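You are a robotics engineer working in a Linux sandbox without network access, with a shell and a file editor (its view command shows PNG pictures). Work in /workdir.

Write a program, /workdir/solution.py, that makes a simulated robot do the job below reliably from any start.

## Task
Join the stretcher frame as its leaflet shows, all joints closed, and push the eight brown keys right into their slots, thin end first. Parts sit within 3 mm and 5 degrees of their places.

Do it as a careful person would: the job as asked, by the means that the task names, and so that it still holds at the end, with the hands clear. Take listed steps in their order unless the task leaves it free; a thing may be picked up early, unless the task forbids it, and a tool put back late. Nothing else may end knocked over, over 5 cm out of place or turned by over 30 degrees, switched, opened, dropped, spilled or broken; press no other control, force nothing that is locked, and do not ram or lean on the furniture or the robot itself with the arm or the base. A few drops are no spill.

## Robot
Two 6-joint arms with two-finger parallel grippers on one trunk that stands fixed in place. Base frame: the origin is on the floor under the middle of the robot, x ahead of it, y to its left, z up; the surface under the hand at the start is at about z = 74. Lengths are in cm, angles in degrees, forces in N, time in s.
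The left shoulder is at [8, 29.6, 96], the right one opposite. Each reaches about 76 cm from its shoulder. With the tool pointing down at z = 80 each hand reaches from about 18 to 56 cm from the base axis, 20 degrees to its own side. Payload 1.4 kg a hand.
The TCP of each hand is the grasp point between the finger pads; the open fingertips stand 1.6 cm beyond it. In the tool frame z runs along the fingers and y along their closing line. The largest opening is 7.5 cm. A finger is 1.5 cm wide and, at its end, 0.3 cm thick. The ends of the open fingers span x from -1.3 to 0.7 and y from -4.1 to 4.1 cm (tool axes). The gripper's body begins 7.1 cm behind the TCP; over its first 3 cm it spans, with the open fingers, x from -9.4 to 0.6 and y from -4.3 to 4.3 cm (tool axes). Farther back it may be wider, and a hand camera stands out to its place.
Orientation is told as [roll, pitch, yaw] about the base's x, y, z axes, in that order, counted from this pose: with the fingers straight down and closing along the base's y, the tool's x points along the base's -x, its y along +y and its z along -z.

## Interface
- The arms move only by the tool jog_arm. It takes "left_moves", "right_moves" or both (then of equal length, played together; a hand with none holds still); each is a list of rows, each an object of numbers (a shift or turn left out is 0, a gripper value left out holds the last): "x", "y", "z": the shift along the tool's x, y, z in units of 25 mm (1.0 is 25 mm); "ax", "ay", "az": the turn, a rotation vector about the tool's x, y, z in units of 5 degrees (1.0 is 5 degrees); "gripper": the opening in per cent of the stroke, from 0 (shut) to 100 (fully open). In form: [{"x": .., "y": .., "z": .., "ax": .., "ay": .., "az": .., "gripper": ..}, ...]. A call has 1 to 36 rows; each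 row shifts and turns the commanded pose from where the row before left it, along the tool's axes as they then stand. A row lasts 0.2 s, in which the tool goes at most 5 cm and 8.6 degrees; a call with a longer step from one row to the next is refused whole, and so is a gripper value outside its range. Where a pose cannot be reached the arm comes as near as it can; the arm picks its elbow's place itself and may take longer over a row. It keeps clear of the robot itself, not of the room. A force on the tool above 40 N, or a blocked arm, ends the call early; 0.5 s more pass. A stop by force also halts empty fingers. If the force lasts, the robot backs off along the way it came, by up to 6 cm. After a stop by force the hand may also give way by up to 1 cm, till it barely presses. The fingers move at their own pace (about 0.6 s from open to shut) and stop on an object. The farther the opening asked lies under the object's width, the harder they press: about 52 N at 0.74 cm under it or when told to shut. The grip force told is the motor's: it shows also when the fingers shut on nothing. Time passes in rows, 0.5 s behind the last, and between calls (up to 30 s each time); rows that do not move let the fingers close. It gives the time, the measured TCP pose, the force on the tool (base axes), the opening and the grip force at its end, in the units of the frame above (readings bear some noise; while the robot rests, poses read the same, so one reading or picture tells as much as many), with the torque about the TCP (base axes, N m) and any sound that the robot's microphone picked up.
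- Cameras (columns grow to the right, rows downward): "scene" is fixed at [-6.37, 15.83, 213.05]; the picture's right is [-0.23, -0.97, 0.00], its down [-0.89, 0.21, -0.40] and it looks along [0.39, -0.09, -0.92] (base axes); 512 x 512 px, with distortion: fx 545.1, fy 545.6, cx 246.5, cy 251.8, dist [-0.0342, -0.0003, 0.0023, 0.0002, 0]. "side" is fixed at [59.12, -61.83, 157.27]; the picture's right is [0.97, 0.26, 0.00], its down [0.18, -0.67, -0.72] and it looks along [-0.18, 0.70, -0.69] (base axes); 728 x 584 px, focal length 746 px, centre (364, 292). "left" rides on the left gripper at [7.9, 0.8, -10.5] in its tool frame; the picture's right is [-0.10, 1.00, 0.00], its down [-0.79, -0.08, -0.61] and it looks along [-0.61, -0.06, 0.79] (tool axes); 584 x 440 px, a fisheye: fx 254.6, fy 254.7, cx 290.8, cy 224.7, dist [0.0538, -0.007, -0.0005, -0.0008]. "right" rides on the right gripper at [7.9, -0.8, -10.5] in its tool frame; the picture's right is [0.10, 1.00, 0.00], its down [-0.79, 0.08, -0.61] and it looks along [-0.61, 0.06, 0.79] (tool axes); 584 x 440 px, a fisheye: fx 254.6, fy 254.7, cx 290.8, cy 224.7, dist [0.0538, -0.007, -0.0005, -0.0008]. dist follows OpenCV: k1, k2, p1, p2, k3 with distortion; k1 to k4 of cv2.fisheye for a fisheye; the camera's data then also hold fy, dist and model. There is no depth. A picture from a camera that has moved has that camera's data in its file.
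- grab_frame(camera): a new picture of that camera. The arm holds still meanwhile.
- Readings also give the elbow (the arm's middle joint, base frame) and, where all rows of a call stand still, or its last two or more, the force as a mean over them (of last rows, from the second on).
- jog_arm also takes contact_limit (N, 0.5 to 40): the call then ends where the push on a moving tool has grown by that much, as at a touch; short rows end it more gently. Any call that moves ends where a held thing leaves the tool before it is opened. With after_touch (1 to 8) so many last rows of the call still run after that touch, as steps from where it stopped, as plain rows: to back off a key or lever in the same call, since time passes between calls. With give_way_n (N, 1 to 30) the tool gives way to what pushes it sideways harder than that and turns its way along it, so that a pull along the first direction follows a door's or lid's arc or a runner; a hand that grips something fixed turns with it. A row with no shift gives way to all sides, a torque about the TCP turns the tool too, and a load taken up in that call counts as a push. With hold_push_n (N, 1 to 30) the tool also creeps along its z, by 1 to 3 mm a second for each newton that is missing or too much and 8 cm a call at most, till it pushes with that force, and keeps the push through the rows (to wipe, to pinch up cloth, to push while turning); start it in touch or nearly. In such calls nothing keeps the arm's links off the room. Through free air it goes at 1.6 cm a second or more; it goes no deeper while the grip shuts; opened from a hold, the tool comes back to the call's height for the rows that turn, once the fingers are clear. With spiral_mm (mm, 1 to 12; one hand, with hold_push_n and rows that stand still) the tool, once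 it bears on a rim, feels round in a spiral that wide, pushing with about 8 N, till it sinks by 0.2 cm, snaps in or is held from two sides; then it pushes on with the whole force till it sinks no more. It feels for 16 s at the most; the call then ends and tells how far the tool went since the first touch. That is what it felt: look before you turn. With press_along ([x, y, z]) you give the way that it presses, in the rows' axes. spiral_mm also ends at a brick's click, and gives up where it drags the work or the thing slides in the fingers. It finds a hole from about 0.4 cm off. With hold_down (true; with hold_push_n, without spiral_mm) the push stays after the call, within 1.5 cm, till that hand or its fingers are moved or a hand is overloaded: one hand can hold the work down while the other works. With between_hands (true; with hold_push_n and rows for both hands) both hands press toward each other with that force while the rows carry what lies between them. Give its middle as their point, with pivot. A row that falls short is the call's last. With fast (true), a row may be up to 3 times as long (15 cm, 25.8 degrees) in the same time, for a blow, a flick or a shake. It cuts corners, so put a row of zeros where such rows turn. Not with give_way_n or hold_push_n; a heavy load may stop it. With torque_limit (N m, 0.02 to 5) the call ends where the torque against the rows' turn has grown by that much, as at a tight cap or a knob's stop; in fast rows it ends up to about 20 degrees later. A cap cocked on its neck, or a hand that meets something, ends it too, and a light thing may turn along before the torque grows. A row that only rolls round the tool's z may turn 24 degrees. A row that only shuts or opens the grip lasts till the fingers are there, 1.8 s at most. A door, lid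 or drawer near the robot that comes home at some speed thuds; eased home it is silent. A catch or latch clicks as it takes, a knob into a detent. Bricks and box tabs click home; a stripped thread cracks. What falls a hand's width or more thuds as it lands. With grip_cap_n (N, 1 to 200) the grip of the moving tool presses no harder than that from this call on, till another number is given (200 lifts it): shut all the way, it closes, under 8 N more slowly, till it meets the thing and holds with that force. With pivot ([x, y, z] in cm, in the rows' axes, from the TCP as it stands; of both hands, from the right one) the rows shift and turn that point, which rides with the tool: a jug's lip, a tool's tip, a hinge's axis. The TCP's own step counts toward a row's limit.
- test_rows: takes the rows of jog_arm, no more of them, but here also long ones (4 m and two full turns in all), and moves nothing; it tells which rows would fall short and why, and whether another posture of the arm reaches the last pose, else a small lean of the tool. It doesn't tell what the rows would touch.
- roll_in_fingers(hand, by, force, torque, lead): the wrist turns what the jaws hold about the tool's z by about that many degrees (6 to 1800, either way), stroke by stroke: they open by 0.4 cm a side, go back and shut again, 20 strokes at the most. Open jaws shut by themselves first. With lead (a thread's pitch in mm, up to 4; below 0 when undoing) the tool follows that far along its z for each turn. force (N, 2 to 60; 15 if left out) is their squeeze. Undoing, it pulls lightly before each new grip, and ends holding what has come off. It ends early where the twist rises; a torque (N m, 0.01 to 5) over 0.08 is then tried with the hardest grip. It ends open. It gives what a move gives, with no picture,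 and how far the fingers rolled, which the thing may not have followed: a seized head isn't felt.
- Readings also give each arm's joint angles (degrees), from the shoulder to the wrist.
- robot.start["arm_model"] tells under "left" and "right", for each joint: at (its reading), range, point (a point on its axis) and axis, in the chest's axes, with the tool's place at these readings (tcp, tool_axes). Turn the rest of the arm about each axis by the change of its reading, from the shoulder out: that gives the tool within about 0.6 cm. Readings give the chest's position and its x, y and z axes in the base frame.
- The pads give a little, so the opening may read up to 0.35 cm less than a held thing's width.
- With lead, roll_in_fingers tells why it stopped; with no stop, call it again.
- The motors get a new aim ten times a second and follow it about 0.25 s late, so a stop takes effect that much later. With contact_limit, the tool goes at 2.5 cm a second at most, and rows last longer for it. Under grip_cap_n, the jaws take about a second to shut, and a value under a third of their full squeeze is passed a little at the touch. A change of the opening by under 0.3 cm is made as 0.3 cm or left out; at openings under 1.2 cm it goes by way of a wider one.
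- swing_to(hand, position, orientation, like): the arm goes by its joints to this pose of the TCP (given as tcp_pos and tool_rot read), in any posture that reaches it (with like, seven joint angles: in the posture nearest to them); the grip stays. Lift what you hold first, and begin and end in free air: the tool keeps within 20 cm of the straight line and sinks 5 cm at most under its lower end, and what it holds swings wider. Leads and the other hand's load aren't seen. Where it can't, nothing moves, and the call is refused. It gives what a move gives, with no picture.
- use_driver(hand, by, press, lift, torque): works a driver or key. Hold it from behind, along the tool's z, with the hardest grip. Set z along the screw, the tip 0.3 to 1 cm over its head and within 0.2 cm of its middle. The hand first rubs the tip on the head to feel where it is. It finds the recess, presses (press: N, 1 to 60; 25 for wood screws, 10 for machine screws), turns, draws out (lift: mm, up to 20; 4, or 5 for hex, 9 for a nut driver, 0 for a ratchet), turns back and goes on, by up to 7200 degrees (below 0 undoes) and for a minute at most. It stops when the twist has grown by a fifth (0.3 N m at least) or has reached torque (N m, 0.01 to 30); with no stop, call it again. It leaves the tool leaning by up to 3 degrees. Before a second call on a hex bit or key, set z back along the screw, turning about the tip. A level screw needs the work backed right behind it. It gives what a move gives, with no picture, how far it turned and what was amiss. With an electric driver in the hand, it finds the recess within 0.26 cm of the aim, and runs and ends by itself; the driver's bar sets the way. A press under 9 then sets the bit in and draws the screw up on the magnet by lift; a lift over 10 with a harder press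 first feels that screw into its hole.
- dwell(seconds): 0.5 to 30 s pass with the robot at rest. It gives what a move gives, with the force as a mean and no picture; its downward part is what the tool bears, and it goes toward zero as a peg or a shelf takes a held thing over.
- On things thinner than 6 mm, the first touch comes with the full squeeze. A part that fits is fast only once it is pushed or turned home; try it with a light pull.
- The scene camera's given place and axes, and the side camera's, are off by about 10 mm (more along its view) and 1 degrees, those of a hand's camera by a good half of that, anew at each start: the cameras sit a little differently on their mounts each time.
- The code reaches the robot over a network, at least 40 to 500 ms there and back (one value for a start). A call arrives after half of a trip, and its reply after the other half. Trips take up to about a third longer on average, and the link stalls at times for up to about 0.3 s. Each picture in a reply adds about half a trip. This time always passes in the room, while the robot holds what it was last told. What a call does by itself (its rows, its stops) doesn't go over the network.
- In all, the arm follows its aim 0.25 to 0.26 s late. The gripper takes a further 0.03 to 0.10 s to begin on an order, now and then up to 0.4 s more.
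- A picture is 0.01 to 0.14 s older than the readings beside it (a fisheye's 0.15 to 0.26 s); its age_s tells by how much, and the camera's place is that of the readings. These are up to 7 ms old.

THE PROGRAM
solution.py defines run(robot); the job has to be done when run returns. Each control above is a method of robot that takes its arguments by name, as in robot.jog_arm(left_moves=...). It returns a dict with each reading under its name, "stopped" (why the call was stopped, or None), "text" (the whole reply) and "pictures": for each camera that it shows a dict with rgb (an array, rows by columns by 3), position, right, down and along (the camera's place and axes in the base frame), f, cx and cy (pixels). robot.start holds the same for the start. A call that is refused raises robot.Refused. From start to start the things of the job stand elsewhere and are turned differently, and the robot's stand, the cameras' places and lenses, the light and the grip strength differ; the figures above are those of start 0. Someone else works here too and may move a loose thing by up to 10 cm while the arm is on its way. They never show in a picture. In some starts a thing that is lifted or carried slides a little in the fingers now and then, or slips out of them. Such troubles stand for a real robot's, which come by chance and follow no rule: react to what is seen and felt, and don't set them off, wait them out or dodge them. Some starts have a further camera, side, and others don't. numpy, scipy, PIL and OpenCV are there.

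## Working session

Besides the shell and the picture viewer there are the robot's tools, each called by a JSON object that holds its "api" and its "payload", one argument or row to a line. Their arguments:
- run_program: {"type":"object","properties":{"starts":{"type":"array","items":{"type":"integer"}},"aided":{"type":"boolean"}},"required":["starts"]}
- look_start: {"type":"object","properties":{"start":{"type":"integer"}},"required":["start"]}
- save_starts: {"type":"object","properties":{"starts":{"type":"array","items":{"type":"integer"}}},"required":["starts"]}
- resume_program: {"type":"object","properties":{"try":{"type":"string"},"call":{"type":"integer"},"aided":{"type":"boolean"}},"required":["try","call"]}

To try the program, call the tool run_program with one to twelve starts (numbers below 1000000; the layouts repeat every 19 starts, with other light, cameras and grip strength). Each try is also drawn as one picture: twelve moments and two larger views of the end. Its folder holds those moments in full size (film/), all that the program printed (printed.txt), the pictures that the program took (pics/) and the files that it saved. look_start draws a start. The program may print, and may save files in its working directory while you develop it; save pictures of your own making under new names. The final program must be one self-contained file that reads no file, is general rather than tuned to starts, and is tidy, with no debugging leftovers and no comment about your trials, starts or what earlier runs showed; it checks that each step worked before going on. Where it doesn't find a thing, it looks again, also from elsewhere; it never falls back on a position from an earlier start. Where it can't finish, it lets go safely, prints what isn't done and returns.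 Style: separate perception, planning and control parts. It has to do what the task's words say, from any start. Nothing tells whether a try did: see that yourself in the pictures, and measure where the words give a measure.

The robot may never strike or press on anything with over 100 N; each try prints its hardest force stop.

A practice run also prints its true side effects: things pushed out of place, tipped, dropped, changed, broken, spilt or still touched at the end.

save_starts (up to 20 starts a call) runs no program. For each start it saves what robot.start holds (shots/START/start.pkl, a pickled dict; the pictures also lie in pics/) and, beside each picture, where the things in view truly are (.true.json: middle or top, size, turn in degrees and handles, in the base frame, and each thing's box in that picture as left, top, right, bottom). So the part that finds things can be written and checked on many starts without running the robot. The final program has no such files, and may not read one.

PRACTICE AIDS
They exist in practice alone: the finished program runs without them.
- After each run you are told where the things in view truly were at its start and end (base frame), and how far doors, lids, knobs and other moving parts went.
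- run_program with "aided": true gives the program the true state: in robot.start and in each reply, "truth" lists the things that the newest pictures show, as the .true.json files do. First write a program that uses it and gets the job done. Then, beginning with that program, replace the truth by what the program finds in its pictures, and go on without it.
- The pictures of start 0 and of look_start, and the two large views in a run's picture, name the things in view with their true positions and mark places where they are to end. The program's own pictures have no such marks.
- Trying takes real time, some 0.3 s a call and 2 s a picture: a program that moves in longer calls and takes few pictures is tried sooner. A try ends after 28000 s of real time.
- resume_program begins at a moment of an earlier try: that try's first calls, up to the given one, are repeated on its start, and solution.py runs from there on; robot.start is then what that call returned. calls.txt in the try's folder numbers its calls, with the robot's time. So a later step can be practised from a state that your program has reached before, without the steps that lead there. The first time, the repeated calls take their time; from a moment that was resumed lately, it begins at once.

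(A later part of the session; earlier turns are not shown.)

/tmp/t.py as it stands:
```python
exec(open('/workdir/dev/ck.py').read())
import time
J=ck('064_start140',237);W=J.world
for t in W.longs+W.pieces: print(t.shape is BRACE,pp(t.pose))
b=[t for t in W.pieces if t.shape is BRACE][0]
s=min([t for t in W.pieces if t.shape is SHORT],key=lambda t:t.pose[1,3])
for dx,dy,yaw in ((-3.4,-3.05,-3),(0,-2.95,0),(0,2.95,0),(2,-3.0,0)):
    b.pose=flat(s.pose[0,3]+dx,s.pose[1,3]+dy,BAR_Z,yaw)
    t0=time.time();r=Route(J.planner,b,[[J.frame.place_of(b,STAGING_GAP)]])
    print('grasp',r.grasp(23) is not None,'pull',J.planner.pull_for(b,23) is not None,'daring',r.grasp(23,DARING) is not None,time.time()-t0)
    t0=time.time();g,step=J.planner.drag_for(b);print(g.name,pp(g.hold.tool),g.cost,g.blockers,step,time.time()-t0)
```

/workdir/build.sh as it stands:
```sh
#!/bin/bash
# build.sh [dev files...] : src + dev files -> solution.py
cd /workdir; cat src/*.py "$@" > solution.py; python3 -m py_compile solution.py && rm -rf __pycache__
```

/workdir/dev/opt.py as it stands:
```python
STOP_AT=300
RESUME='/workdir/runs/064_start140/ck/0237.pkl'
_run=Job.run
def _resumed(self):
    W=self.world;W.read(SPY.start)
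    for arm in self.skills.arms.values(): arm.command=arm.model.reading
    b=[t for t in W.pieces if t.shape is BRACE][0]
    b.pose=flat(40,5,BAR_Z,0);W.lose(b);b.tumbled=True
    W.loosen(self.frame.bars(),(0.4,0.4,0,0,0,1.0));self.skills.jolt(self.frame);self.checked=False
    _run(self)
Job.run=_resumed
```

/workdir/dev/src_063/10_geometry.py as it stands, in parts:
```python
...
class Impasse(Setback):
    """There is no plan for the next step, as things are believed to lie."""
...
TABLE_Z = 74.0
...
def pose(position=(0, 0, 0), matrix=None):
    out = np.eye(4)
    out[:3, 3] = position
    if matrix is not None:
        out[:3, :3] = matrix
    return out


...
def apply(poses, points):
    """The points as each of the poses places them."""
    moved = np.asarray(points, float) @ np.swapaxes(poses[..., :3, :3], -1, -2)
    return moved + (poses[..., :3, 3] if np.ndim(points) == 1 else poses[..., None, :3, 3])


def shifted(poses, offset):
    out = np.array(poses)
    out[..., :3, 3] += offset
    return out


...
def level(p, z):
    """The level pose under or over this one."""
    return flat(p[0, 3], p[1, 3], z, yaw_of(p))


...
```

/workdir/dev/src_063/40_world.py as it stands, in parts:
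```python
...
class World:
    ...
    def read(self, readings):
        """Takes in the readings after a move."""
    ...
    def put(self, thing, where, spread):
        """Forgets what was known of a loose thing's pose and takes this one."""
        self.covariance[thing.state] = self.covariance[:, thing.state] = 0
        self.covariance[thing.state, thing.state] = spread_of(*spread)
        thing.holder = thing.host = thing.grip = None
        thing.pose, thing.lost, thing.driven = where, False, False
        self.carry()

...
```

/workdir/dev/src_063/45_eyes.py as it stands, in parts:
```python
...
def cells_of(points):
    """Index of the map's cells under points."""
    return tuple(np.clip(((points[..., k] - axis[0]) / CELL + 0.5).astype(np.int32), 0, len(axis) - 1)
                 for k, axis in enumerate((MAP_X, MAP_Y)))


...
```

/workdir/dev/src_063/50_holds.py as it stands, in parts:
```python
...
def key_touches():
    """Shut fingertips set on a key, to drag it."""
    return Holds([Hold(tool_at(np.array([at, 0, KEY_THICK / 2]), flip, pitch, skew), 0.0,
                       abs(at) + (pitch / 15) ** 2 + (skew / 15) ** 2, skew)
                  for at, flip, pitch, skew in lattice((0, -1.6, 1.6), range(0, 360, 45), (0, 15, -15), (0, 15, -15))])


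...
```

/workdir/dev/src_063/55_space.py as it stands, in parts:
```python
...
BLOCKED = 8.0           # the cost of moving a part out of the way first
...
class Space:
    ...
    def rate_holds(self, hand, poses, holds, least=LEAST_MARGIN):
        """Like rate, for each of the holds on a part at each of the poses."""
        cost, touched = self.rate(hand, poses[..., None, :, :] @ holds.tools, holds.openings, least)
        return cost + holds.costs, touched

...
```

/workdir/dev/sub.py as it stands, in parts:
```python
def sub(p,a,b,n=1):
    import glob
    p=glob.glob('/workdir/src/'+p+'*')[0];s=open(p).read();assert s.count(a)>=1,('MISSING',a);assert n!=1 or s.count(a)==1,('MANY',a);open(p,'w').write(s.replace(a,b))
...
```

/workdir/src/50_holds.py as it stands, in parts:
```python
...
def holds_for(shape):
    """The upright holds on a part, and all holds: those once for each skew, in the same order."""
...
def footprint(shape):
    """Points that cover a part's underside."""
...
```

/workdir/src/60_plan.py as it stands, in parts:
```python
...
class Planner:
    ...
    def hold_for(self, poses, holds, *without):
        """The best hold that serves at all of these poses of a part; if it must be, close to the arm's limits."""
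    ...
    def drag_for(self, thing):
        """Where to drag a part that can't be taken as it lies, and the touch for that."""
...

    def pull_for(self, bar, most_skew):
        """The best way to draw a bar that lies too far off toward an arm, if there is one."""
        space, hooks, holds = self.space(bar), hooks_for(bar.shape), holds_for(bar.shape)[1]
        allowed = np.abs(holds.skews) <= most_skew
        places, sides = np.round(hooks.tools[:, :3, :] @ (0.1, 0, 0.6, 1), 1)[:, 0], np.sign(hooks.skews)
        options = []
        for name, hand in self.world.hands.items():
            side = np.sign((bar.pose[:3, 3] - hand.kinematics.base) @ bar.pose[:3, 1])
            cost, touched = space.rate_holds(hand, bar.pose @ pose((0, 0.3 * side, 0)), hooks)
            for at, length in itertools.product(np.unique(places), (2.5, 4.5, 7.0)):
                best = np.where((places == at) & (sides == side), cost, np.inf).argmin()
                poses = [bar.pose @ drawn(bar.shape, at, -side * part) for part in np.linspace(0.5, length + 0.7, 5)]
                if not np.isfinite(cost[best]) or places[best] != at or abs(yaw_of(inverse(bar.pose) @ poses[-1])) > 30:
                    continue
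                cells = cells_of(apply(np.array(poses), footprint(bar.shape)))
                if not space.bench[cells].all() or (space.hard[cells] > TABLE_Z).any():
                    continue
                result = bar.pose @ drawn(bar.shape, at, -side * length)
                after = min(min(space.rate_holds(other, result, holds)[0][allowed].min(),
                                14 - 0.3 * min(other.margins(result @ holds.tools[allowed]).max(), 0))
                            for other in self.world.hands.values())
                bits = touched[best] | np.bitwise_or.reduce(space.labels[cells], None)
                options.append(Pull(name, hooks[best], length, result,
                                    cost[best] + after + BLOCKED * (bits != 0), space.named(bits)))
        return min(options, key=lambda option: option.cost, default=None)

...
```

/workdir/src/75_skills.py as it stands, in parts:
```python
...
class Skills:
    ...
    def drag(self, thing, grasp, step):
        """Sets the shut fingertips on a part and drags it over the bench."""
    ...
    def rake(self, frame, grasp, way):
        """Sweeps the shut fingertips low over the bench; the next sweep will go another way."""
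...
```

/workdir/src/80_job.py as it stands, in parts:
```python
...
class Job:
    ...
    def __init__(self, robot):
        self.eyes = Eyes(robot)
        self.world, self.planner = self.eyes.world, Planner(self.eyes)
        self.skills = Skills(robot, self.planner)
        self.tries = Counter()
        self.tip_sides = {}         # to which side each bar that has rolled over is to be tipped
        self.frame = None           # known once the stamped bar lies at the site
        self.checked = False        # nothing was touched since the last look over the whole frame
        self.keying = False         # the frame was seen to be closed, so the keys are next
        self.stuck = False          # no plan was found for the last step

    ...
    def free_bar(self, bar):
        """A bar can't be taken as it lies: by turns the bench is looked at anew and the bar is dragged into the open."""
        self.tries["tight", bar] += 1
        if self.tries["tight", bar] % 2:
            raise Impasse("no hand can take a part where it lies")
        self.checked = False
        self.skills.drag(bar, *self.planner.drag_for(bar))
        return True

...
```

```bash
cd /workdir; cut -c1-170 runs/065_start140/log.txt | grep -vE '^ +\[|^$' | awk '!/^      #/ || (++n<=44)' | head -110
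```

```text
STEP 237 t=358.0 M94 s3[ 0.25  0.1  -1.57] s5[ 0.02  0.24 -0.33] L1[ 0.49  6.32 -0.7 ] keys 
  view [40.  5. 74.]
      #238 l n=22 t=363.2 p=[42.64, 8.65, 88.08] r=[2.6, 1.4, 58.9] F=[-1.7, 0.4, -0.4] w=7.46 g=0.1 
    look 239 left 0.7s r0:117/135 L1:192/231 S2:137/147 s3:167/174! b4:134/148 s5:84/137 k7:5/9! k11:7/12! k12:14/28! k13:5/12!
STEP 239 t=363.2 M129 s3[ 0.27  0.02 -1.56] s5[ 0.08  0.11 -0.54] L1[ 0.07  5.88 -0.65] keys 
 bring b4[39.56 8.75 75.70|-0.0 -0.0 -2.9]
SETBACK 239 no hand can take a part where it lies ['<genexpr>', 'join', 'stage', 'g', 'bring', 'free_bar']
STEP 239 t=363.2 M163 s3[ 0.27  0.02 -1.56] s5[ 0.08  0.11 -0.54] L1[ 0.07  5.88 -0.65] keys 
  survey
      #240 l n=21 t=369.6 p=[19.17, 50.63, 97.02] r=[-2.1, 1.3, -0.2] F=[0.1, 0.8, 0.1] w=7.46 g=0.1 
    look 241 scene 0.2s r0:196/204 L1:129/129 S2:143/167 s3:51/56 b4:54/56 s5:62/75
STEP 241 t=369.6 M167 s3[ 0.14  0.1  -1.02] s5[ 0.08  0.1  -0.52] L1[ 0.08  5.87 -0.69] keys 
 bring b4[39.59 8.71 75.70|-0.0 0.0 -2.9]
  drag b4[39.59 8.71 75.70|-0.0 0.0 -2.9] left hold(at0.1 flip0 p0 sk0.0) c0.0 [ 1. -3.  0.]
      #242 l n=22 t=376.3 p=[39.99, 9.15, 81.74] r=[-0.2, 3.2, -3.5] F=[-2.4, 1.6, 0.3] w=0.0 g=40.3 
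    look 243 left 1.0s r0:287/294 L1:128/173 S2:211/211 s3:51/56! b4:99/137 s5:115/145 k10:13/25!
      #244 l n=4 t=378.7 p=[39.87, 8.87, 79.75] r=[-0.2, 3.2, -3.5] F=[0.6, 0.5, 0.2] w=0.0 g=39.8 
    look 245 left 0.7s r0:287/294 L1:121/168 S2:176/176 s3:51/56! b4:108/140 s5:118/144
    look 246 left 0.7s r0:288/293 L1:123/168 S2:176/176 s3:51/56! b4:107/139 s5:115/144
      #247 l n=2 t=381.2 p=[39.82, 8.83, 79.15] r=[-0.2, 3.2, -3.5] F=[-0.4, 0.1, 3.1] w=0.0 g=40.1 
      #248 l n=1 t=382.0 p=[39.81, 8.83, 79.12] r=[-0.2, 3.2, -3.5] F=[1.8, 0.2, 7.6] w=0.0 g=40.3 
      #249 l n=1 t=382.7 p=[39.81, 8.84, 79.08] r=[-0.2, 3.2, -3.5] F=[2.0, -0.7, 9.6] w=0.0 g=40.0 
      #250 l n=2 t=383.7 p=[39.85, 8.85, 79.11] r=[-0.1, 3.3, -3.5] F=[-2.1, 0.5, 4.6] w=0.0 g=39.8 
      #251 l n=4 t=385.0 p=[39.83, 8.73, 79.16] r=[0.4, 3.6, -3.6] F=[-2.3, 2.3, 4.8] w=0.0 g=39.9 
      #252 l n=4 t=386.4 p=[39.84, 8.45, 79.15] r=[1.1, 4.1, -3.8] F=[-1.9, 3.2, 4.3] w=0.0 g=39.7 
      #253 l n=4 t=387.7 p=[39.87, 7.97, 79.18] r=[1.2, 4.2, -3.8] F=[-2.2, 2.4, 3.2] w=0.0 g=40.2 
      #254 l n=4 t=389.1 p=[40.03, 7.53, 79.21] r=[1.3, 4.4, -3.7] F=[-3.0, 1.8, 4.2] w=0.0 g=40.0 
      #255 l n=4 t=390.4 p=[40.06, 7.21, 79.24] r=[1.5, 4.8, -3.7] F=[-2.9, 4.2, 6.3] w=0.0 g=40.7 
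      #256 l n=4 t=391.8 p=[40.26, 6.2, 79.26] r=[0.2, 5.0, -3.5] F=[-2.7, 0.4, 4.9] w=0.0 g=40.3 
      #257 l n=4 t=393.1 p=[41.14, 5.65, 78.95] r=[-0.3, 3.6, -3.6] F=[-2.1, 1.3, 0.9] w=0.0 g=39.8 
      #258 l n=4 t=394.5 p=[40.92, 5.81, 78.66] r=[-0.2, 3.7, -3.6] F=[0.8, -0.8, 0.1] w=0.0 g=39.8 
      #259 l n=1 t=395.2 p=[40.89, 5.9, 78.67] r=[-0.2, 3.7, -3.5] F=[1.4, -1.2, -0.9] w=0.0 g=39.7 
      #260 l n=1 t=396.0 p=[40.81, 5.88, 78.61] r=[-0.2, 3.7, -3.6] F=[2.1, -1.0, 0.7] w=0.0 g=40.0 
      #261 l n=4 t=397.3 p=[40.85, 5.85, 81.19] r=[-0.3, 3.5, -3.7] F=[0.8, -0.5, -0.9] w=0.0 g=40.3 
    look 262 left 1.1s r0:303/318 L1:48/63 S2:181/182 s3:51/56! b4:148/155 s5:166/215
STEP 262 t=397.3 M169 s3[ 0.12  0.08 -1.02] s5[ 0.06  0.07 -0.54] L1[ 0.07  5.84 -0.69] keys 
 bring b4[39.85 8.73 75.70|0.0 0.0 -0.3]
SETBACK 262 no hand can take a part where it lies ['<genexpr>', 'join', 'stage', 'g', 'bring', 'free_bar']
STEP 262 t=397.3 M175 s3[ 0.12  0.08 -1.02] s5[ 0.06  0.07 -0.54] L1[ 0.07  5.84 -0.69] keys 
  view [28.58 30.09 77.4 ]
      #263 l n=12 t=402.2 p=[36.18, 29.26, 85.88] r=[-1.0, 3.6, -0.5] F=[1.6, 0.0, -0.6] w=7.49 g=0.0 
    look 264 left 0.4s r0:134/152 L1:246/254 S2:148/148 s3:163/169 b4:104/105 s5:149/149
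  survey
      #265 l n=14 t=406.0 p=[18.83, 50.56, 96.92] r=[-2.0, 1.5, -0.3] F=[1.1, 0.3, 0.3] w=7.49 g=0.1 
    look 266 scene 0.2s r0:194/203 L1:129/129 S2:147/167 s3:50/57 b4:50/53 s5:63/75
STEP 266 t=406.0 M175 s3[ 0.09  0.05 -0.74] s5[ 0.07  0.06 -0.59] L1[ 0.07  5.83 -0.71] keys 
 bring b4[39.85 8.71 75.70|0.0 -0.0 -0.3]
  drag b4[39.85 8.71 75.70|0.0 -0.0 -0.3] left hold(at0.1 flip0 p0 sk0.0) c0.0 [ 0. -3.  0.]
      #267 l n=22 t=412.6 p=[40.19, 9.3, 81.59] r=[-0.2, 3.2, -1.0] F=[-1.9, 1.1, -0.2] w=0.0 g=40.0 
    look 268 left 0.5s r0:291/303 L1:131/175 S2:212/212 s3:50/57! b4:130/138 s5:116/142 k10:14/25
      #269 l n=4 t=414.5 p=[40.15, 8.77, 79.85] r=[-0.2, 3.1, -1.0] F=[0.2, 0.7, 1.3] w=0.0 g=40.4 
      #270 l n=1 t=415.2 p=[40.03, 8.86, 79.76] r=[-0.1, 3.2, -0.9] F=[0.4, -0.2, 0.6] w=0.0 g=40.1 
      #271 l n=1 t=416.0 p=[40.07, 8.9, 79.78] r=[-0.1, 3.3, -0.9] F=[-2.3, 1.0, -0.3] w=0.0 g=40.1 
    look 272 left 0.7s r0:277/286 L1:121/164 S2:180/180 s3:50/57! b4:104/141 s5:145/153
      #273 l n=1 t=417.5 p=[40.11, 8.93, 79.82] r=[-0.2, 3.2, -0.8] F=[-1.2, 0.7, -0.4] w=0.0 g=40.1 
      #274 l n=1 t=418.3 p=[40.16, 8.97, 79.82] r=[-0.2, 3.2, -0.8] F=[0.6, 0.3, -1.1] w=0.0 g=39.9 
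    look 275 left 0.7s r0:276/286 L1:121/163 S2:180/180 s3:50/57! b4:104/140 s5:149/154
      #276 l n=1 t=419.8 p=[40.18, 9.08, 79.92] r=[-0.1, 3.3, -0.7] F=[-1.3, 0.3, -0.3] w=0.0 g=40.0 
      #277 l n=3 t=421.0 p=[40.11, 9.08, 79.25] r=[-0.1, 3.3, -0.7] F=[-1.4, 1.4, -0.1] w=0.0 g=40.5 
      #278 l n=1 t=421.7 p=[40.12, 9.08, 79.18] r=[-0.1, 3.4, -0.7] F=[-2.1, 0.8, -0.2] w=0.0 g=40.1 
      #279 l n=2 t=422.7 p=[40.13, 9.09, 79.13] r=[-0.1, 3.4, -0.7] F=[-2.8, -0.1, 4.0] w=0.0 g=39.9 
      #280 l n=4 t=424.1 p=[40.01, 8.86, 79.13] r=[0.1, 3.6, -1.0] F=[-1.5, 2.6, 4.5] w=0.0 g=39.8 
      #281 l n=4 t=425.4 p=[39.98, 8.66, 79.16] r=[0.6, 3.8, -1.2] F=[-1.6, 2.4, 1.8] w=0.0 g=39.7 
      #282 l n=4 t=426.8 p=[40.01, 8.18, 79.19] r=[0.9, 3.9, -1.2] F=[-1.9, 2.0, 2.7] w=0.0 g=40.0 
      #283 l n=4 t=428.1 p=[39.99, 7.75, 79.23] r=[0.9, 3.9, -1.2] F=[-1.3, 2.5, 4.9] w=0.0 g=40.0 
      #284 l n=4 t=429.5 p=[40.01, 7.18, 79.34] r=[0.9, 3.9, -1.2] F=[-0.7, 1.7, 6.1] w=0.0 g=40.4 
      #285 l n=4 t=430.8 p=[40.15, 6.17, 79.24] r=[-0.5, 4.1, -0.8] F=[-1.9, -0.6, 3.6] w=0.0 g=39.7 
      #286 l n=1 t=431.6 p=[40.11, 6.0, 79.25] r=[-0.5, 4.0, -0.9] F=[-1.5, -0.1, 2.6] w=0.0 g=40.0 
      #287 l n=2 t=432.5 p=[40.14, 6.0, 79.24] r=[-0.6, 4.0, -0.8] F=[-2.2, 0.3, 3.9] w=0.0 g=40.6 
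      #288 l n=2 t=433.5 p=[40.22, 5.82, 79.11] r=[-1.4, 3.8, -0.8] F=[1.2, -2.1, 4.3] w=0.0 g=40.0 
      #289 l n=3 t=434.6 p=[40.23, 5.87, 79.09] r=[-1.8, 3.6, -0.7] F=[1.4, -1.7, 4.3] w=0.0 g=39.7 
      #290 l n=3 t=435.8 p=[40.18, 6.14, 79.19] r=[-2.0, 3.4, -0.4] F=[2.0, -3.4, 5.1] w=0.0 g=40.2 
      #291 l n=1 t=436.5 p=[40.15, 6.11, 79.19] r=[-2.0, 3.4, -0.4] F=[2.5, -2.2, 4.5] w=0.0 g=40.4 
      #292 l n=2 t=437.5 p=[40.16, 6.17, 79.23] r=[-0.7, 3.5, -0.7] F=[-1.1, 1.9, 1.0] w=0.0 g=40.6 
    look 294 left 1.3s r0:306/316 L1:98/142 S2:186/187 s3:50/57! b4:147/153 s5:165/205
STEP 294 t=438.8 M175 s3[ 0.09  0.06 -0.74] s5[ 0.07  0.07 -0.72] L1[ 0.06  5.83 -0.7 ] keys 
 bring b4[39.84 8.84 75.70|-0.0 0.0 -0.9]
SETBACK 294 no hand can take a part where it lies ['<genexpr>', 'join', 'stage', 'g', 'bring', 'free_bar']
STEP 294 t=438.8 M175 s3[ 0.09  0.06 -0.74] s5[ 0.07  0.07 -0.72] L1[ 0.06  5.83 -0.7 ] keys 
  view [39.84  8.84 76.85]
    look 296 left 0.3s r0:268/276 L1:16/29 S2:186/187! s3:50/57! b4:168/179 s5:85/88
  survey
    look 298 scene 0.4s r0:196/204 L1:129/129 S2:142/167 s3:52/57 b4:39/49 s5:52/68
STEP 298 t=452.7 M175 s3[ 0.09  0.06 -0.71] s5[ 0.07  0.07 -0.74] L1[ 0.06  5.83 -0.7 ] keys 
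 bring b4[39.87 8.84 75.70|-0.0 0.0 -0.8]
  drag b4[39.87 8.84 75.70|-0.0 0.0 -0.8] left hold(at0.1 flip0 p0 sk0.0) c0.0 [ 0. -3.  0.]
    look 300 left 0.9s r0:293/301 L1:129/174 S2:210/210 s3:52/57! b4:97/138 s5:138/140
    look 304 left 0.6s r0:281/287 L1:118/162 S2:179/179 s3:52/57! b4:125/141 s5:153/156
    look 308 left 0.6s r0:278/287 L1:124/170 S2:179/179 s3:52/57! b4:112/139 s5:138/140
    look 325 left 1.6s r0:301/313 L1:99/146 S2:181/182 s3:52/57! b4:132/140 s5:164/173
STEP 325 t=485.2 M175 s3[ 0.09  0.06 -0.71] s5[ 0.2   0.09 -1.78] L1[ 0.06  5.83 -0.7 ] keys 
END 326 s3[ 0.09  0.06 -0.71] s5[ 0.2   0.09 -1.78] L1[ 0.06  5.83 -0.7 ] keys  176s cpu 21
```

```bash
cd /workdir && cp dev/src_063/50_holds.py dev/src_063/60_plan.py dev/src_063/75_skills.py src/ && cat > /tmp/e.py <<'EOF'
exec(open('/workdir/dev/sub.py').read())
sub('60','''    def pull_for(self''','''    def push_for(self, bar):
        """A hold and a way for the fingertips that push a bar along its length out of a tight place, and its new pose."""
        space, holds, options = self.space(bar), holds_for(bar.shape)[1], []
        for side, length in itertools.product((1, -1), (3, 4.5, 6, 8, 10, 13, 16)):
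            along, end = side * bar.pose[:3, 0], bar.shape.half[0]
            poses = shifted(np.tile(bar.pose, (4, 1, 1)), np.outer(np.linspace(0.25, 1, 4) * length, along))
            cells = cells_of(apply(poses, footprint(bar.shape) * (1, 0.4, 1)))
            if (space.hard[cells] > TABLE_Z).any() or not space.bench[cells_of(poses[:, :3, 3] + 4 * along)].all():
                continue
            after = np.min([space.rate_holds(hand, poses[-1] @ pose((slack, 0, 0)), holds)[0].min()
                            for hand in self.world.hands.values() for slack in [-side]])
            offsets = np.linspace(-end - 2.3, length - end - 0.6, 6)
            way = shifted(np.tile(level(bar.pose, TABLE_Z + 0.6), (6, 1, 1)), np.outer(offsets, along))
            with contextlib.suppress(Setback):
                grasp = self.hold_for(way, key_touches(), bar)
                cost = grasp.cost + after + 0.4 * length + BLOCKED * space.labels[cells].any()
                options += [(cost, grasp, way, poses[-1])] * bool(np.isfinite(cost))
        if not options:
            raise Impasse("a part lies out of reach")
        return min(options, key=lambda option: option[0])[1:]

    def pull_for(self''')
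sub('60','''            after = np.min([space.rate_holds(hand, poses[-1] @ pose((slack, 0, 0)), holds)[0].min()
                            for hand in self.world.hands.values() for slack in [-side]])
''','''            least = shifted(poses[-1], -along)      # the bar may go less far than the fingers
            after = min(space.rate_holds(hand, least, holds)[0].min() for hand in self.world.hands.values())
''')
sub('60','''                options += [(cost, grasp, way, poses[-1])] * bool(np.isfinite(cost))
''','''                if np.isfinite(cost):
                    options.append((cost, grasp, way, poses[-1]))
''')
sub('80','is dragged into the open','is pushed into the open')
sub('80','''        self.checked = False
        self.skills.drag(bar, *self.planner.drag_for(bar))
''','''        grasp, way, result = self.planner.push_for(bar)
        self.world.put(bar, result, (0.8, 0.8, 0.003, 0.02, 0.02, 6))
        self.checked = False
        self.skills.rake(self.frame, grasp, way)
''')
EOF
python3 /tmp/e.py && sed -i 's/t0=time.time();g,step=J.planner.drag_for(b);print(g.name,pp(g.hold.tool),g.cost,g.blockers,step,time.time()-t0)/t0=time.time();g,way,res=J.planner.push_for(b);print(g.name,pp(g.hold.tool),g.cost,g.blockers,pp(way[0]),pp(way[-1]),pp(res),time.time()-t0)/' /tmp/t.py && sed -i 's/STOP_AT=300/STOP_AT=275/' dev/opt.py && ./build.sh dev/harness.py dev/opt.py && python3 /tmp/t.py; for d in runs/05[2-9]* runs/06[0-3]*; do n=$(wc -l < $d/calls.txt); [ $n -gt 600 ] && echo $n; done | sort -n | tr '\n' ' '
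```

```text
False [28.54 30.13 75.70|-0.2 -0.0 -90.2]
False [51.66 29.86 75.69|-0.2 -0.0 90.5]
False [42.99 48.43 75.70|-0.0 -0.0 179.0]
True [40.39 29.90 75.70|0.0 -0.0 -179.6]
False [43.20 11.40 75.70|0.0 0.0 0.2]
grasp False pull False daring False 0.932563066482544
left [-0.07 -0.07 1.85|180.0 0.0 45.0] 0.1531943554886215 [] [51.08 7.76 74.60|0.0 0.0 -3.0] [44.89 8.09 74.60|0.0 0.0 -3.0] [35.31 8.59 75.70|0.0 0.0 -3.0] 0.619840145111084
grasp False pull False daring False 0.7605421543121338
left [-0.41 -0.10 1.80|165.0 0.0 90.0] 1.3686823148550524 [] [54.50 8.45 74.60|0.0 0.0 0.0] [44.80 8.45 74.60|0.0 0.0 0.0] [35.20 8.45 75.70|0.0 0.0 0.0] 0.618056058883667
grasp False pull False daring False 0.7906136512756348
876 893 894 894 900 909 920 926 927 931 933 934 937 937 943 943 945 947 947 955 956 957 957 961 966 968 972 977 978 982 984 990 993 996 998 999 1002 1003 1003 1004 1004 1005 1007 1010 1016 1021 1021 1027 1030 1030 1031 1033 1034 1034 1037 1038 1042 1054 1059 1062 1063 1065 1067 1069 1072 1073 1092 1094 1105 1107 1108 1108 1108 1134 1146 1184 1194 1809 Traceback (most recent call last):
  File "/tmp/t.py", line 11, in <module>
    t0=time.time();g,way,res=J.planner.push_for(b);print(g.name,pp(g.hold.tool),g.cost,g.blockers,pp(way[0]),pp(way[-1]),pp(res),time.time()-t0)
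                             ~~~~~~~~~~~~~~~~~~^^^
  File "solution", line 2201, in push_for
Impasse: a part lies out of reach
```

{"api": "resume_program", "payload": {
  "try": "063_start140",
  "call": 233
}}

```text
start 140: the program ran to its end; ended at 466 s after 63 calls; force stops 0; side effects: none; picture: runs/066_start140/film.png
truly, at the start (base frame, cm): stamped stretcher bar middle [64.6, -0.4, 75.7], turned 100.0 degrees; long stretcher bar middle [31.4, 14.6, 75.7], turned 93.0 degrees; short stretcher bar middle [39.6, 47.5, 75.7], turned 125.0 degrees; short stretcher bar middle [52.6, 12.4, 75.7], turned -25.0 degrees; cross brace middle [59.8, 40.8, 75.7], turned -109.0 degrees; canvas key middle [38.2, -10.6, 75.9], turned 180.0 degrees; canvas key middle [38.2, -18.6, 75.9], turned 180.0 degrees; canvas key middle [43.4, -10.6, 75.9], turned 180.0 degrees; canvas key middle [43.4, -18.6, 75.9], turned 180.0 degrees; canvas key middle [48.6, -10.7, 75.9], turned 180.0 degrees; canvas key middle [48.6, -18.7, 75.9], turned 180.0 degrees; canvas key middle [53.8, -10.7, 75.9], turned 180.0 degrees; canvas key middle [53.8, -18.7, 75.9], turned 180.0 degrees; key rest middle [46.0, -15.1, 74.8], turned -90.0 degrees; green small tube middle [49.4, -35.4, 75.4], turned -90.0 degrees; black small tube middle [54.6, -35.4, 75.4], turned -90.0 degrees
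truly, at the end (base frame, cm): stamped stretcher bar middle [51.4, 29.5, 75.7], turned -89.0 degrees; long stretcher bar middle [28.8, 29.3, 75.7], turned 90.0 degrees; short stretcher bar middle [42.8, 47.9, 75.7], turned -90.0 degrees; short stretcher bar middle [43.2, 11.1, 75.7], turned 90.0 degrees; cross brace middle [43.0, 29.4, 75.7], turned -89.0 degrees; canvas key middle [38.2, -10.6, 75.9], turned 180.0 degrees; canvas key middle [38.2, -18.6, 75.9], turned 180.0 degrees; canvas key middle [43.4, -10.6, 75.9], turned 180.0 degrees; canvas key middle [43.4, -18.6, 75.9], turned 180.0 degrees; canvas key middle [48.6, -10.7, 75.9], turned 180.0 degrees; canvas key middle [48.6, -18.7, 75.9], turned 180.0 degrees; canvas key middle [53.8, -10.7, 75.9], turned 180.0 degrees; canvas key middle [53.8, -18.7, 75.9], turned 180.0 degrees; dipper cup middle [34.0, 61.5, 75.7], turned 90.0 degrees; dipper cup middle [42.0, 61.5, 75.7], turned 90.0 degrees; yellow small tube middle [49.4, -48.6, 75.4], turned 90.0 degrees
Stopped: dev stop
Not done: the frame is not joined, and the keys are not in.
```

```bash
cd /workdir; cut -c1-150 runs/066_start140/log.txt | grep -vE '^ +\[|^$' | awk '!/^      #/ || (++n<=14)' | head -70
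```

```text
STEP 237 t=358.0 M94 s3[ 0.25  0.1  -1.57] s5[ 0.02  0.24 -0.33] L1[ 0.49  6.32 -0.7 ] keys 
  view [40.  5. 74.]
      #238 l n=22 t=363.3 p=[42.6, 8.59, 88.06] r=[2.4, 1.5, 58.8] F=[0.8, -0.6, 0.1] w=7.46 g=0.1 
    look 239 left 0.8s r0:118/136 L1:203/231 S2:136/146 s3:167/174! b4:132/148 s5:87/137 k11:7/12! k12:14/28! k13:5/12!
STEP 239 t=363.3 M130 s3[ 0.27  0.03 -1.56] s5[ 0.08  0.11 -0.54] L1[ 0.06  5.9  -0.63] keys 
 bring b4[39.55 8.74 75.70|-0.0 -0.0 -2.9]
SETBACK 239 no hand can take a part where it lies ['<genexpr>', 'join', 'stage', 'g', 'bring', 'free_bar']
STEP 239 t=363.3 M163 s3[ 0.27  0.03 -1.56] s5[ 0.08  0.11 -0.54] L1[ 0.06  5.9  -0.63] keys 
  survey
      #240 l n=21 t=369.9 p=[19.16, 50.63, 97.0] r=[-2.2, 1.4, -0.2] F=[0.0, 0.7, 0.0] w=7.46 g=0.1 
    look 241 scene 0.3s r0:196/204 L1:129/129 S2:139/168 s3:51/57 b4:53/56 s5:63/76
STEP 241 t=369.9 M172 s3[ 0.14  0.11 -1.01] s5[ 0.08  0.1  -0.53] L1[ 0.08  5.89 -0.67] keys 
 bring b4[39.58 8.71 75.70|-0.0 0.0 -2.9]
  rake right hold(at0.1 flip0 p0 sk15.0) c1.6 [[[ 1.    0.05  0.   28.3 ]
      #242 r n=30 t=378.5 p=[28.44, 7.67, 81.4] r=[16.5, 0.4, -6.6] F=[-0.3, -0.5, 1.7] w=0.0 g=40.0 
      #243 r n=10 t=381.4 p=[28.29, 9.07, 76.63] r=[16.8, 1.0, -7.3] F=[-1.1, -2.1, 0.3] w=0.0 g=40.3 
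      #244 r n=1 t=382.1 p=[28.35, 9.14, 76.55] r=[16.8, 1.0, -7.3] F=[-1.4, -1.8, 0.7] w=0.0 g=40.0 
      #245 r n=1 t=382.9 p=[28.44, 9.39, 76.74] r=[17.1, 0.8, -7.3] F=[-0.8, -1.5, 0.1] w=0.0 g=40.0 
      #246 r n=33 t=390.0 p=[42.81, 8.79, 77.06] r=[17.2, 1.8, -7.6] F=[-2.9, -2.1, 1.1] w=0.0 g=40.4 
      #247 r n=7 t=392.0 p=[42.79, 7.55, 81.0] r=[17.0, 1.8, -7.9] F=[0.8, 0.8, -1.6] w=0.0 g=39.7 
    look 248 right 0.4s r0:202/243 L1:98/113 S2:184/184 s3:79/82 b4:15/17 s5:174/181
STEP 248 t=392.0 M173 s3[ 0.16  0.06 -0.98] s5[ 0.06  0.04 -0.67] L1[ 0.06  5.84 -0.66] keys 
 bring b4[53.01 8.08 75.70|-0.0 0.0 -3.7]
  take b4[53.01 8.08 75.70|-0.0 0.0 -3.7] left hold(at5.1 flip0 p24 sk-8)
      #249 r n=31 t=400.3 p=[18.07, -53.15, 96.9] r=[-0.9, -1.3, -4.7] F=[0.7, -1.8, 0.2] w=0.0 g=40.2 
      #250 l n=26 t=406.1 p=[56.48, 8.38, 81.35] r=[-8.5, -21.2, -1.5] F=[-0.7, -0.3, 0.9] w=4.16 g=0.0 
    look 251 left 0.3s r0:143/155 L1:98/113! S2:190/198 s3:79/82! b4:124/132 s5:28/38
      #252 l n=4 t=407.9 p=[56.44, 7.92, 79.67] r=[-8.9, -20.9, -1.5] F=[-0.2, 0.6, 0.3] w=4.16 g=0.1 
      #253 l n=1 t=408.6 p=[56.33, 7.83, 79.35] r=[-9.3, -20.5, -1.7] F=[-1.5, 0.9, 1.4] w=4.16 g=0.0 
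      #254 l n=1 t=409.5 p=[56.32, 7.93, 79.35] r=[-9.3, -20.4, -1.6] F=[-1.0, 0.4, 0.7] w=4.16 g=0.1 
    look 255 left 0.5s r0:162/163 L1:98/113! S2:179/184 s3:79/82! b4:100/113 s5:32/44 k8:14/26!
      #256 l n=1 t=410.8 p=[56.57, 7.85, 79.64] r=[-9.3, -20.8, -1.7] F=[-4.1, 0.4, 0.5] w=4.16 g=0.1 
    look 263 left 0.5s r0:132/132 L1:98/113! S2:124/126 s3:79/82! b4:86/94 s5:38/38 k8:4/11! k9:14/27! k11:9/18!
      held b4 [53.08 7.96 76.50|-6.8 0.1 -4.3] grip [4.22 -0.05 -1.17|-178.6 -23.9 179.4]
    look 265 left 0.6s r0:56/60 L1:98/113! S2:257/257 s3:105/105 b4:89/92 s5:132/133 k9:7/13! k11:5/10!
      held b4 [39.88 30.07 81.57|0.2 0.3 0.3] grip [4.21 -0.05 -1.16|-178.6 -23.7 179.3] misfit [-0.03  2.75 -0.27] off -0.07 S [51.06 30.22 75.69|-0.
  lay left [39.86 30.12 75.70|0.0 0.0 0.5]
    look 271 left 0.5s r0:57/63 L1:98/113! S2:278/278 s3:116/116 b4:108/108 s5:146/148 k8:4/8! k11:4/12!
STEP 271 t=430.9 M173 s3[ 0.2   0.03 -0.79] s5[ 0.11  0.07 -0.67] b4[ 0.09  2.73 -0.06] L1[ 0.12  5.84 -0.73] keys 
  slide b4[39.93 30.19 75.70|-0.0 0.0 0.5] left hold(at0.1 flip0 p0 sk0) c0.0
  take b4[39.93 30.19 75.70|-0.0 0.0 0.5] left hold(at0.1 flip0 p0 sk0)
    look 273 left 0.7s r0:91/99 L1:275/338 S2:196/199 s3:173/179 b4:168/177 s5:177/180 k8:6/14! k11:7/12
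    look 279 left 0.4s r0:54/56 L1:194/214 S2:90/90 s3:148/149 b4:126/130 s5:176/179 k11:7/12!
      held b4 [39.83 30.17 75.71|-0.0 0.4 0.5] grip [0.03 0.01 0.46|179.8 0.0 -179.9] misfit [ 0.07  2.81 -0.13] off 0.05 S [51.04 30.21 75.69|-0.2 -0
  line_up left 76.06
    look 282 left 0.6s r0:53/56 L1:164/173 S2:95/95 s3:149/150 b4:124/131 s5:177/182 k9:7/14! k11:7/12!
      held b4 [40.09 30.14 75.98|-0.1 0.0 0.6] grip [0.04 0.00 0.47|179.8 -0.2 -179.9] misfit [0.04 2.55 0.03] off 0.04 S [51.04 30.21 75.69|-0.2 -0.0
  ease left
  glide left 1.3000000000000003
    look 289 left 0.4s r0:49/51 L1:35/35 S2:121/121 s3:137/138 b4:130/136 s5:163/168 k11:7/12!
      held b4 [41.32 30.09 75.70|-0.0 0.0 0.6] grip [0.02 0.01 0.47|179.9 -0.6 -180.0] misfit [-0.02  1.33  0.05] off -0.01 S [51.05 30.20 75.69|-0.2 
  glide left 0.5
    look 292 left 0.6s r0:44/45 L1:13/13 S2:145/145 s3:136/136 b4:128/136 s5:157/161 k9:7/14! k11:7/12!
      held b4 [42.21 30.07 75.70|-0.0 0.0 0.6] grip [0.01 0.01 0.47|179.8 -0.6 -180.0] misfit [-0.02  0.45  0.09] off -0.01 S [51.05 30.16 75.69|-0.2 
  glide left 0.0
    look 294 left 0.7s r0:38/40 L1:13/13! S2:150/152 s3:134/136 b4:119/136 s5:155/158 k9:6/11! k11:7/12!
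      held b4 [42.68 30.10 75.70|-0.0 0.0 0.6] grip [-0.00 0.00 0.48|179.7 -0.5 -180.0] misfit [-0.04  0.    0.1 ] off -0.02 S [51.08 30.20 75.69|-0.2
  straighten left
    look 298 left 0.8s r0:68/73 L1:24/27 S2:209/215 s3:145/150 b4:155/165 s5:170/170 k8:2/6! k9:6/14! k11:3/6!
STEP 298 t=460.9 M173 s3[ 0.14  0.06 -0.64] s5[ 0.09  0.08 -0.78] b4[ 0.01  0.06 -0.02] L1[ 0.11  5.85 -0.68] keys 
END 299 s3[ 0.14  0.06 -0.64] s5[ 0.09  0.08 -0.78] b4[ 0.01  0.06 -0.02] L1[ 0.11  5.85 -0.68] keys  155s cpu 14
```

```bash
cd /workdir && ./build.sh && cp -r src dev/src_067 && python3 -c "import ast;ast.parse(open('solution.py').read())" && awk 'length>125' solution.py | wc -l; grep -cE "STOP_AT|harness|RESUME|pickle|open\(" solution.py; python3 -m pyflakes solution.py 2>&1 | head -5; diff runs/063_start140/solution.py solution.py
```

```text
0
0
python3.13: No module named pyflakes
2181a2182,2203
>     def push_for(self, bar):
>         """A hold and a way for the fingertips that push a bar along its length out of a tight place, and its new pose."""
>         space, holds, options = self.space(bar), holds_for(bar.shape)[1], []
>         for side, length in itertools.product((1, -1), (3, 4.5, 6, 8, 10, 13, 16)):
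>             along, end = side * bar.pose[:3, 0], bar.shape.half[0]
>             poses = shifted(np.tile(bar.pose, (4, 1, 1)), np.outer(np.linspace(0.25, 1, 4) * length, along))
>             cells = cells_of(apply(poses, footprint(bar.shape) * (1, 0.4, 1)))
>             if (space.hard[cells] > TABLE_Z).any() or not space.bench[cells_of(poses[:, :3, 3] + 4 * along)].all():
>                 continue
>             least = shifted(poses[-1], -along)      # the bar may go less far than the fingers
>             after = min(space.rate_holds(hand, least, holds)[0].min() for hand in self.world.hands.values())
>             offsets = np.linspace(-end - 2.3, length - end - 0.6, 6)
>             way = shifted(np.tile(level(bar.pose, TABLE_Z + 0.6), (6, 1, 1)), np.outer(offsets, along))
>             with contextlib.suppress(Setback):
>                 grasp = self.hold_for(way, key_touches(), bar)
>                 cost = grasp.cost + after + 0.4 * length + BLOCKED * space.labels[cells].any()
>                 if np.isfinite(cost):
>                     options.append((cost, grasp, way, poses[-1]))
>         if not options:
>             raise Impasse("a part lies out of reach")
>         return min(options, key=lambda option: option[0])[1:]
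> 
3357a3380,3390
>     def free_bar(self, bar):
>         """A bar can't be taken as it lies: by turns the bench is looked at anew and the bar is pushed into the open."""
>         self.tries["tight", bar] += 1
>         if self.tries["tight", bar] % 2:
>             raise Impasse("no hand can take a part where it lies")
>         grasp, way, result = self.planner.push_for(bar)
>         self.world.put(bar, result, (0.8, 0.8, 0.003, 0.02, 0.02, 6))
>         self.checked = False
>         self.skills.rake(self.frame, grasp, way)
>         return True
> 
3364,3365c3397,3399
<         if len(clear) > 12:
<             raise Impasse("the parts block each other")
---
>         free = self.free_key if thing.shape is KEY else self.free_bar
>         if len(clear) > 12:     # the parts block each other
>             return free(thing)
3376c3410
<             return self.free_key(thing)
---
>             return free(thing)
3379c3413
<             raise Impasse("a part lies out of reach")
---
>             return free(thing)
```

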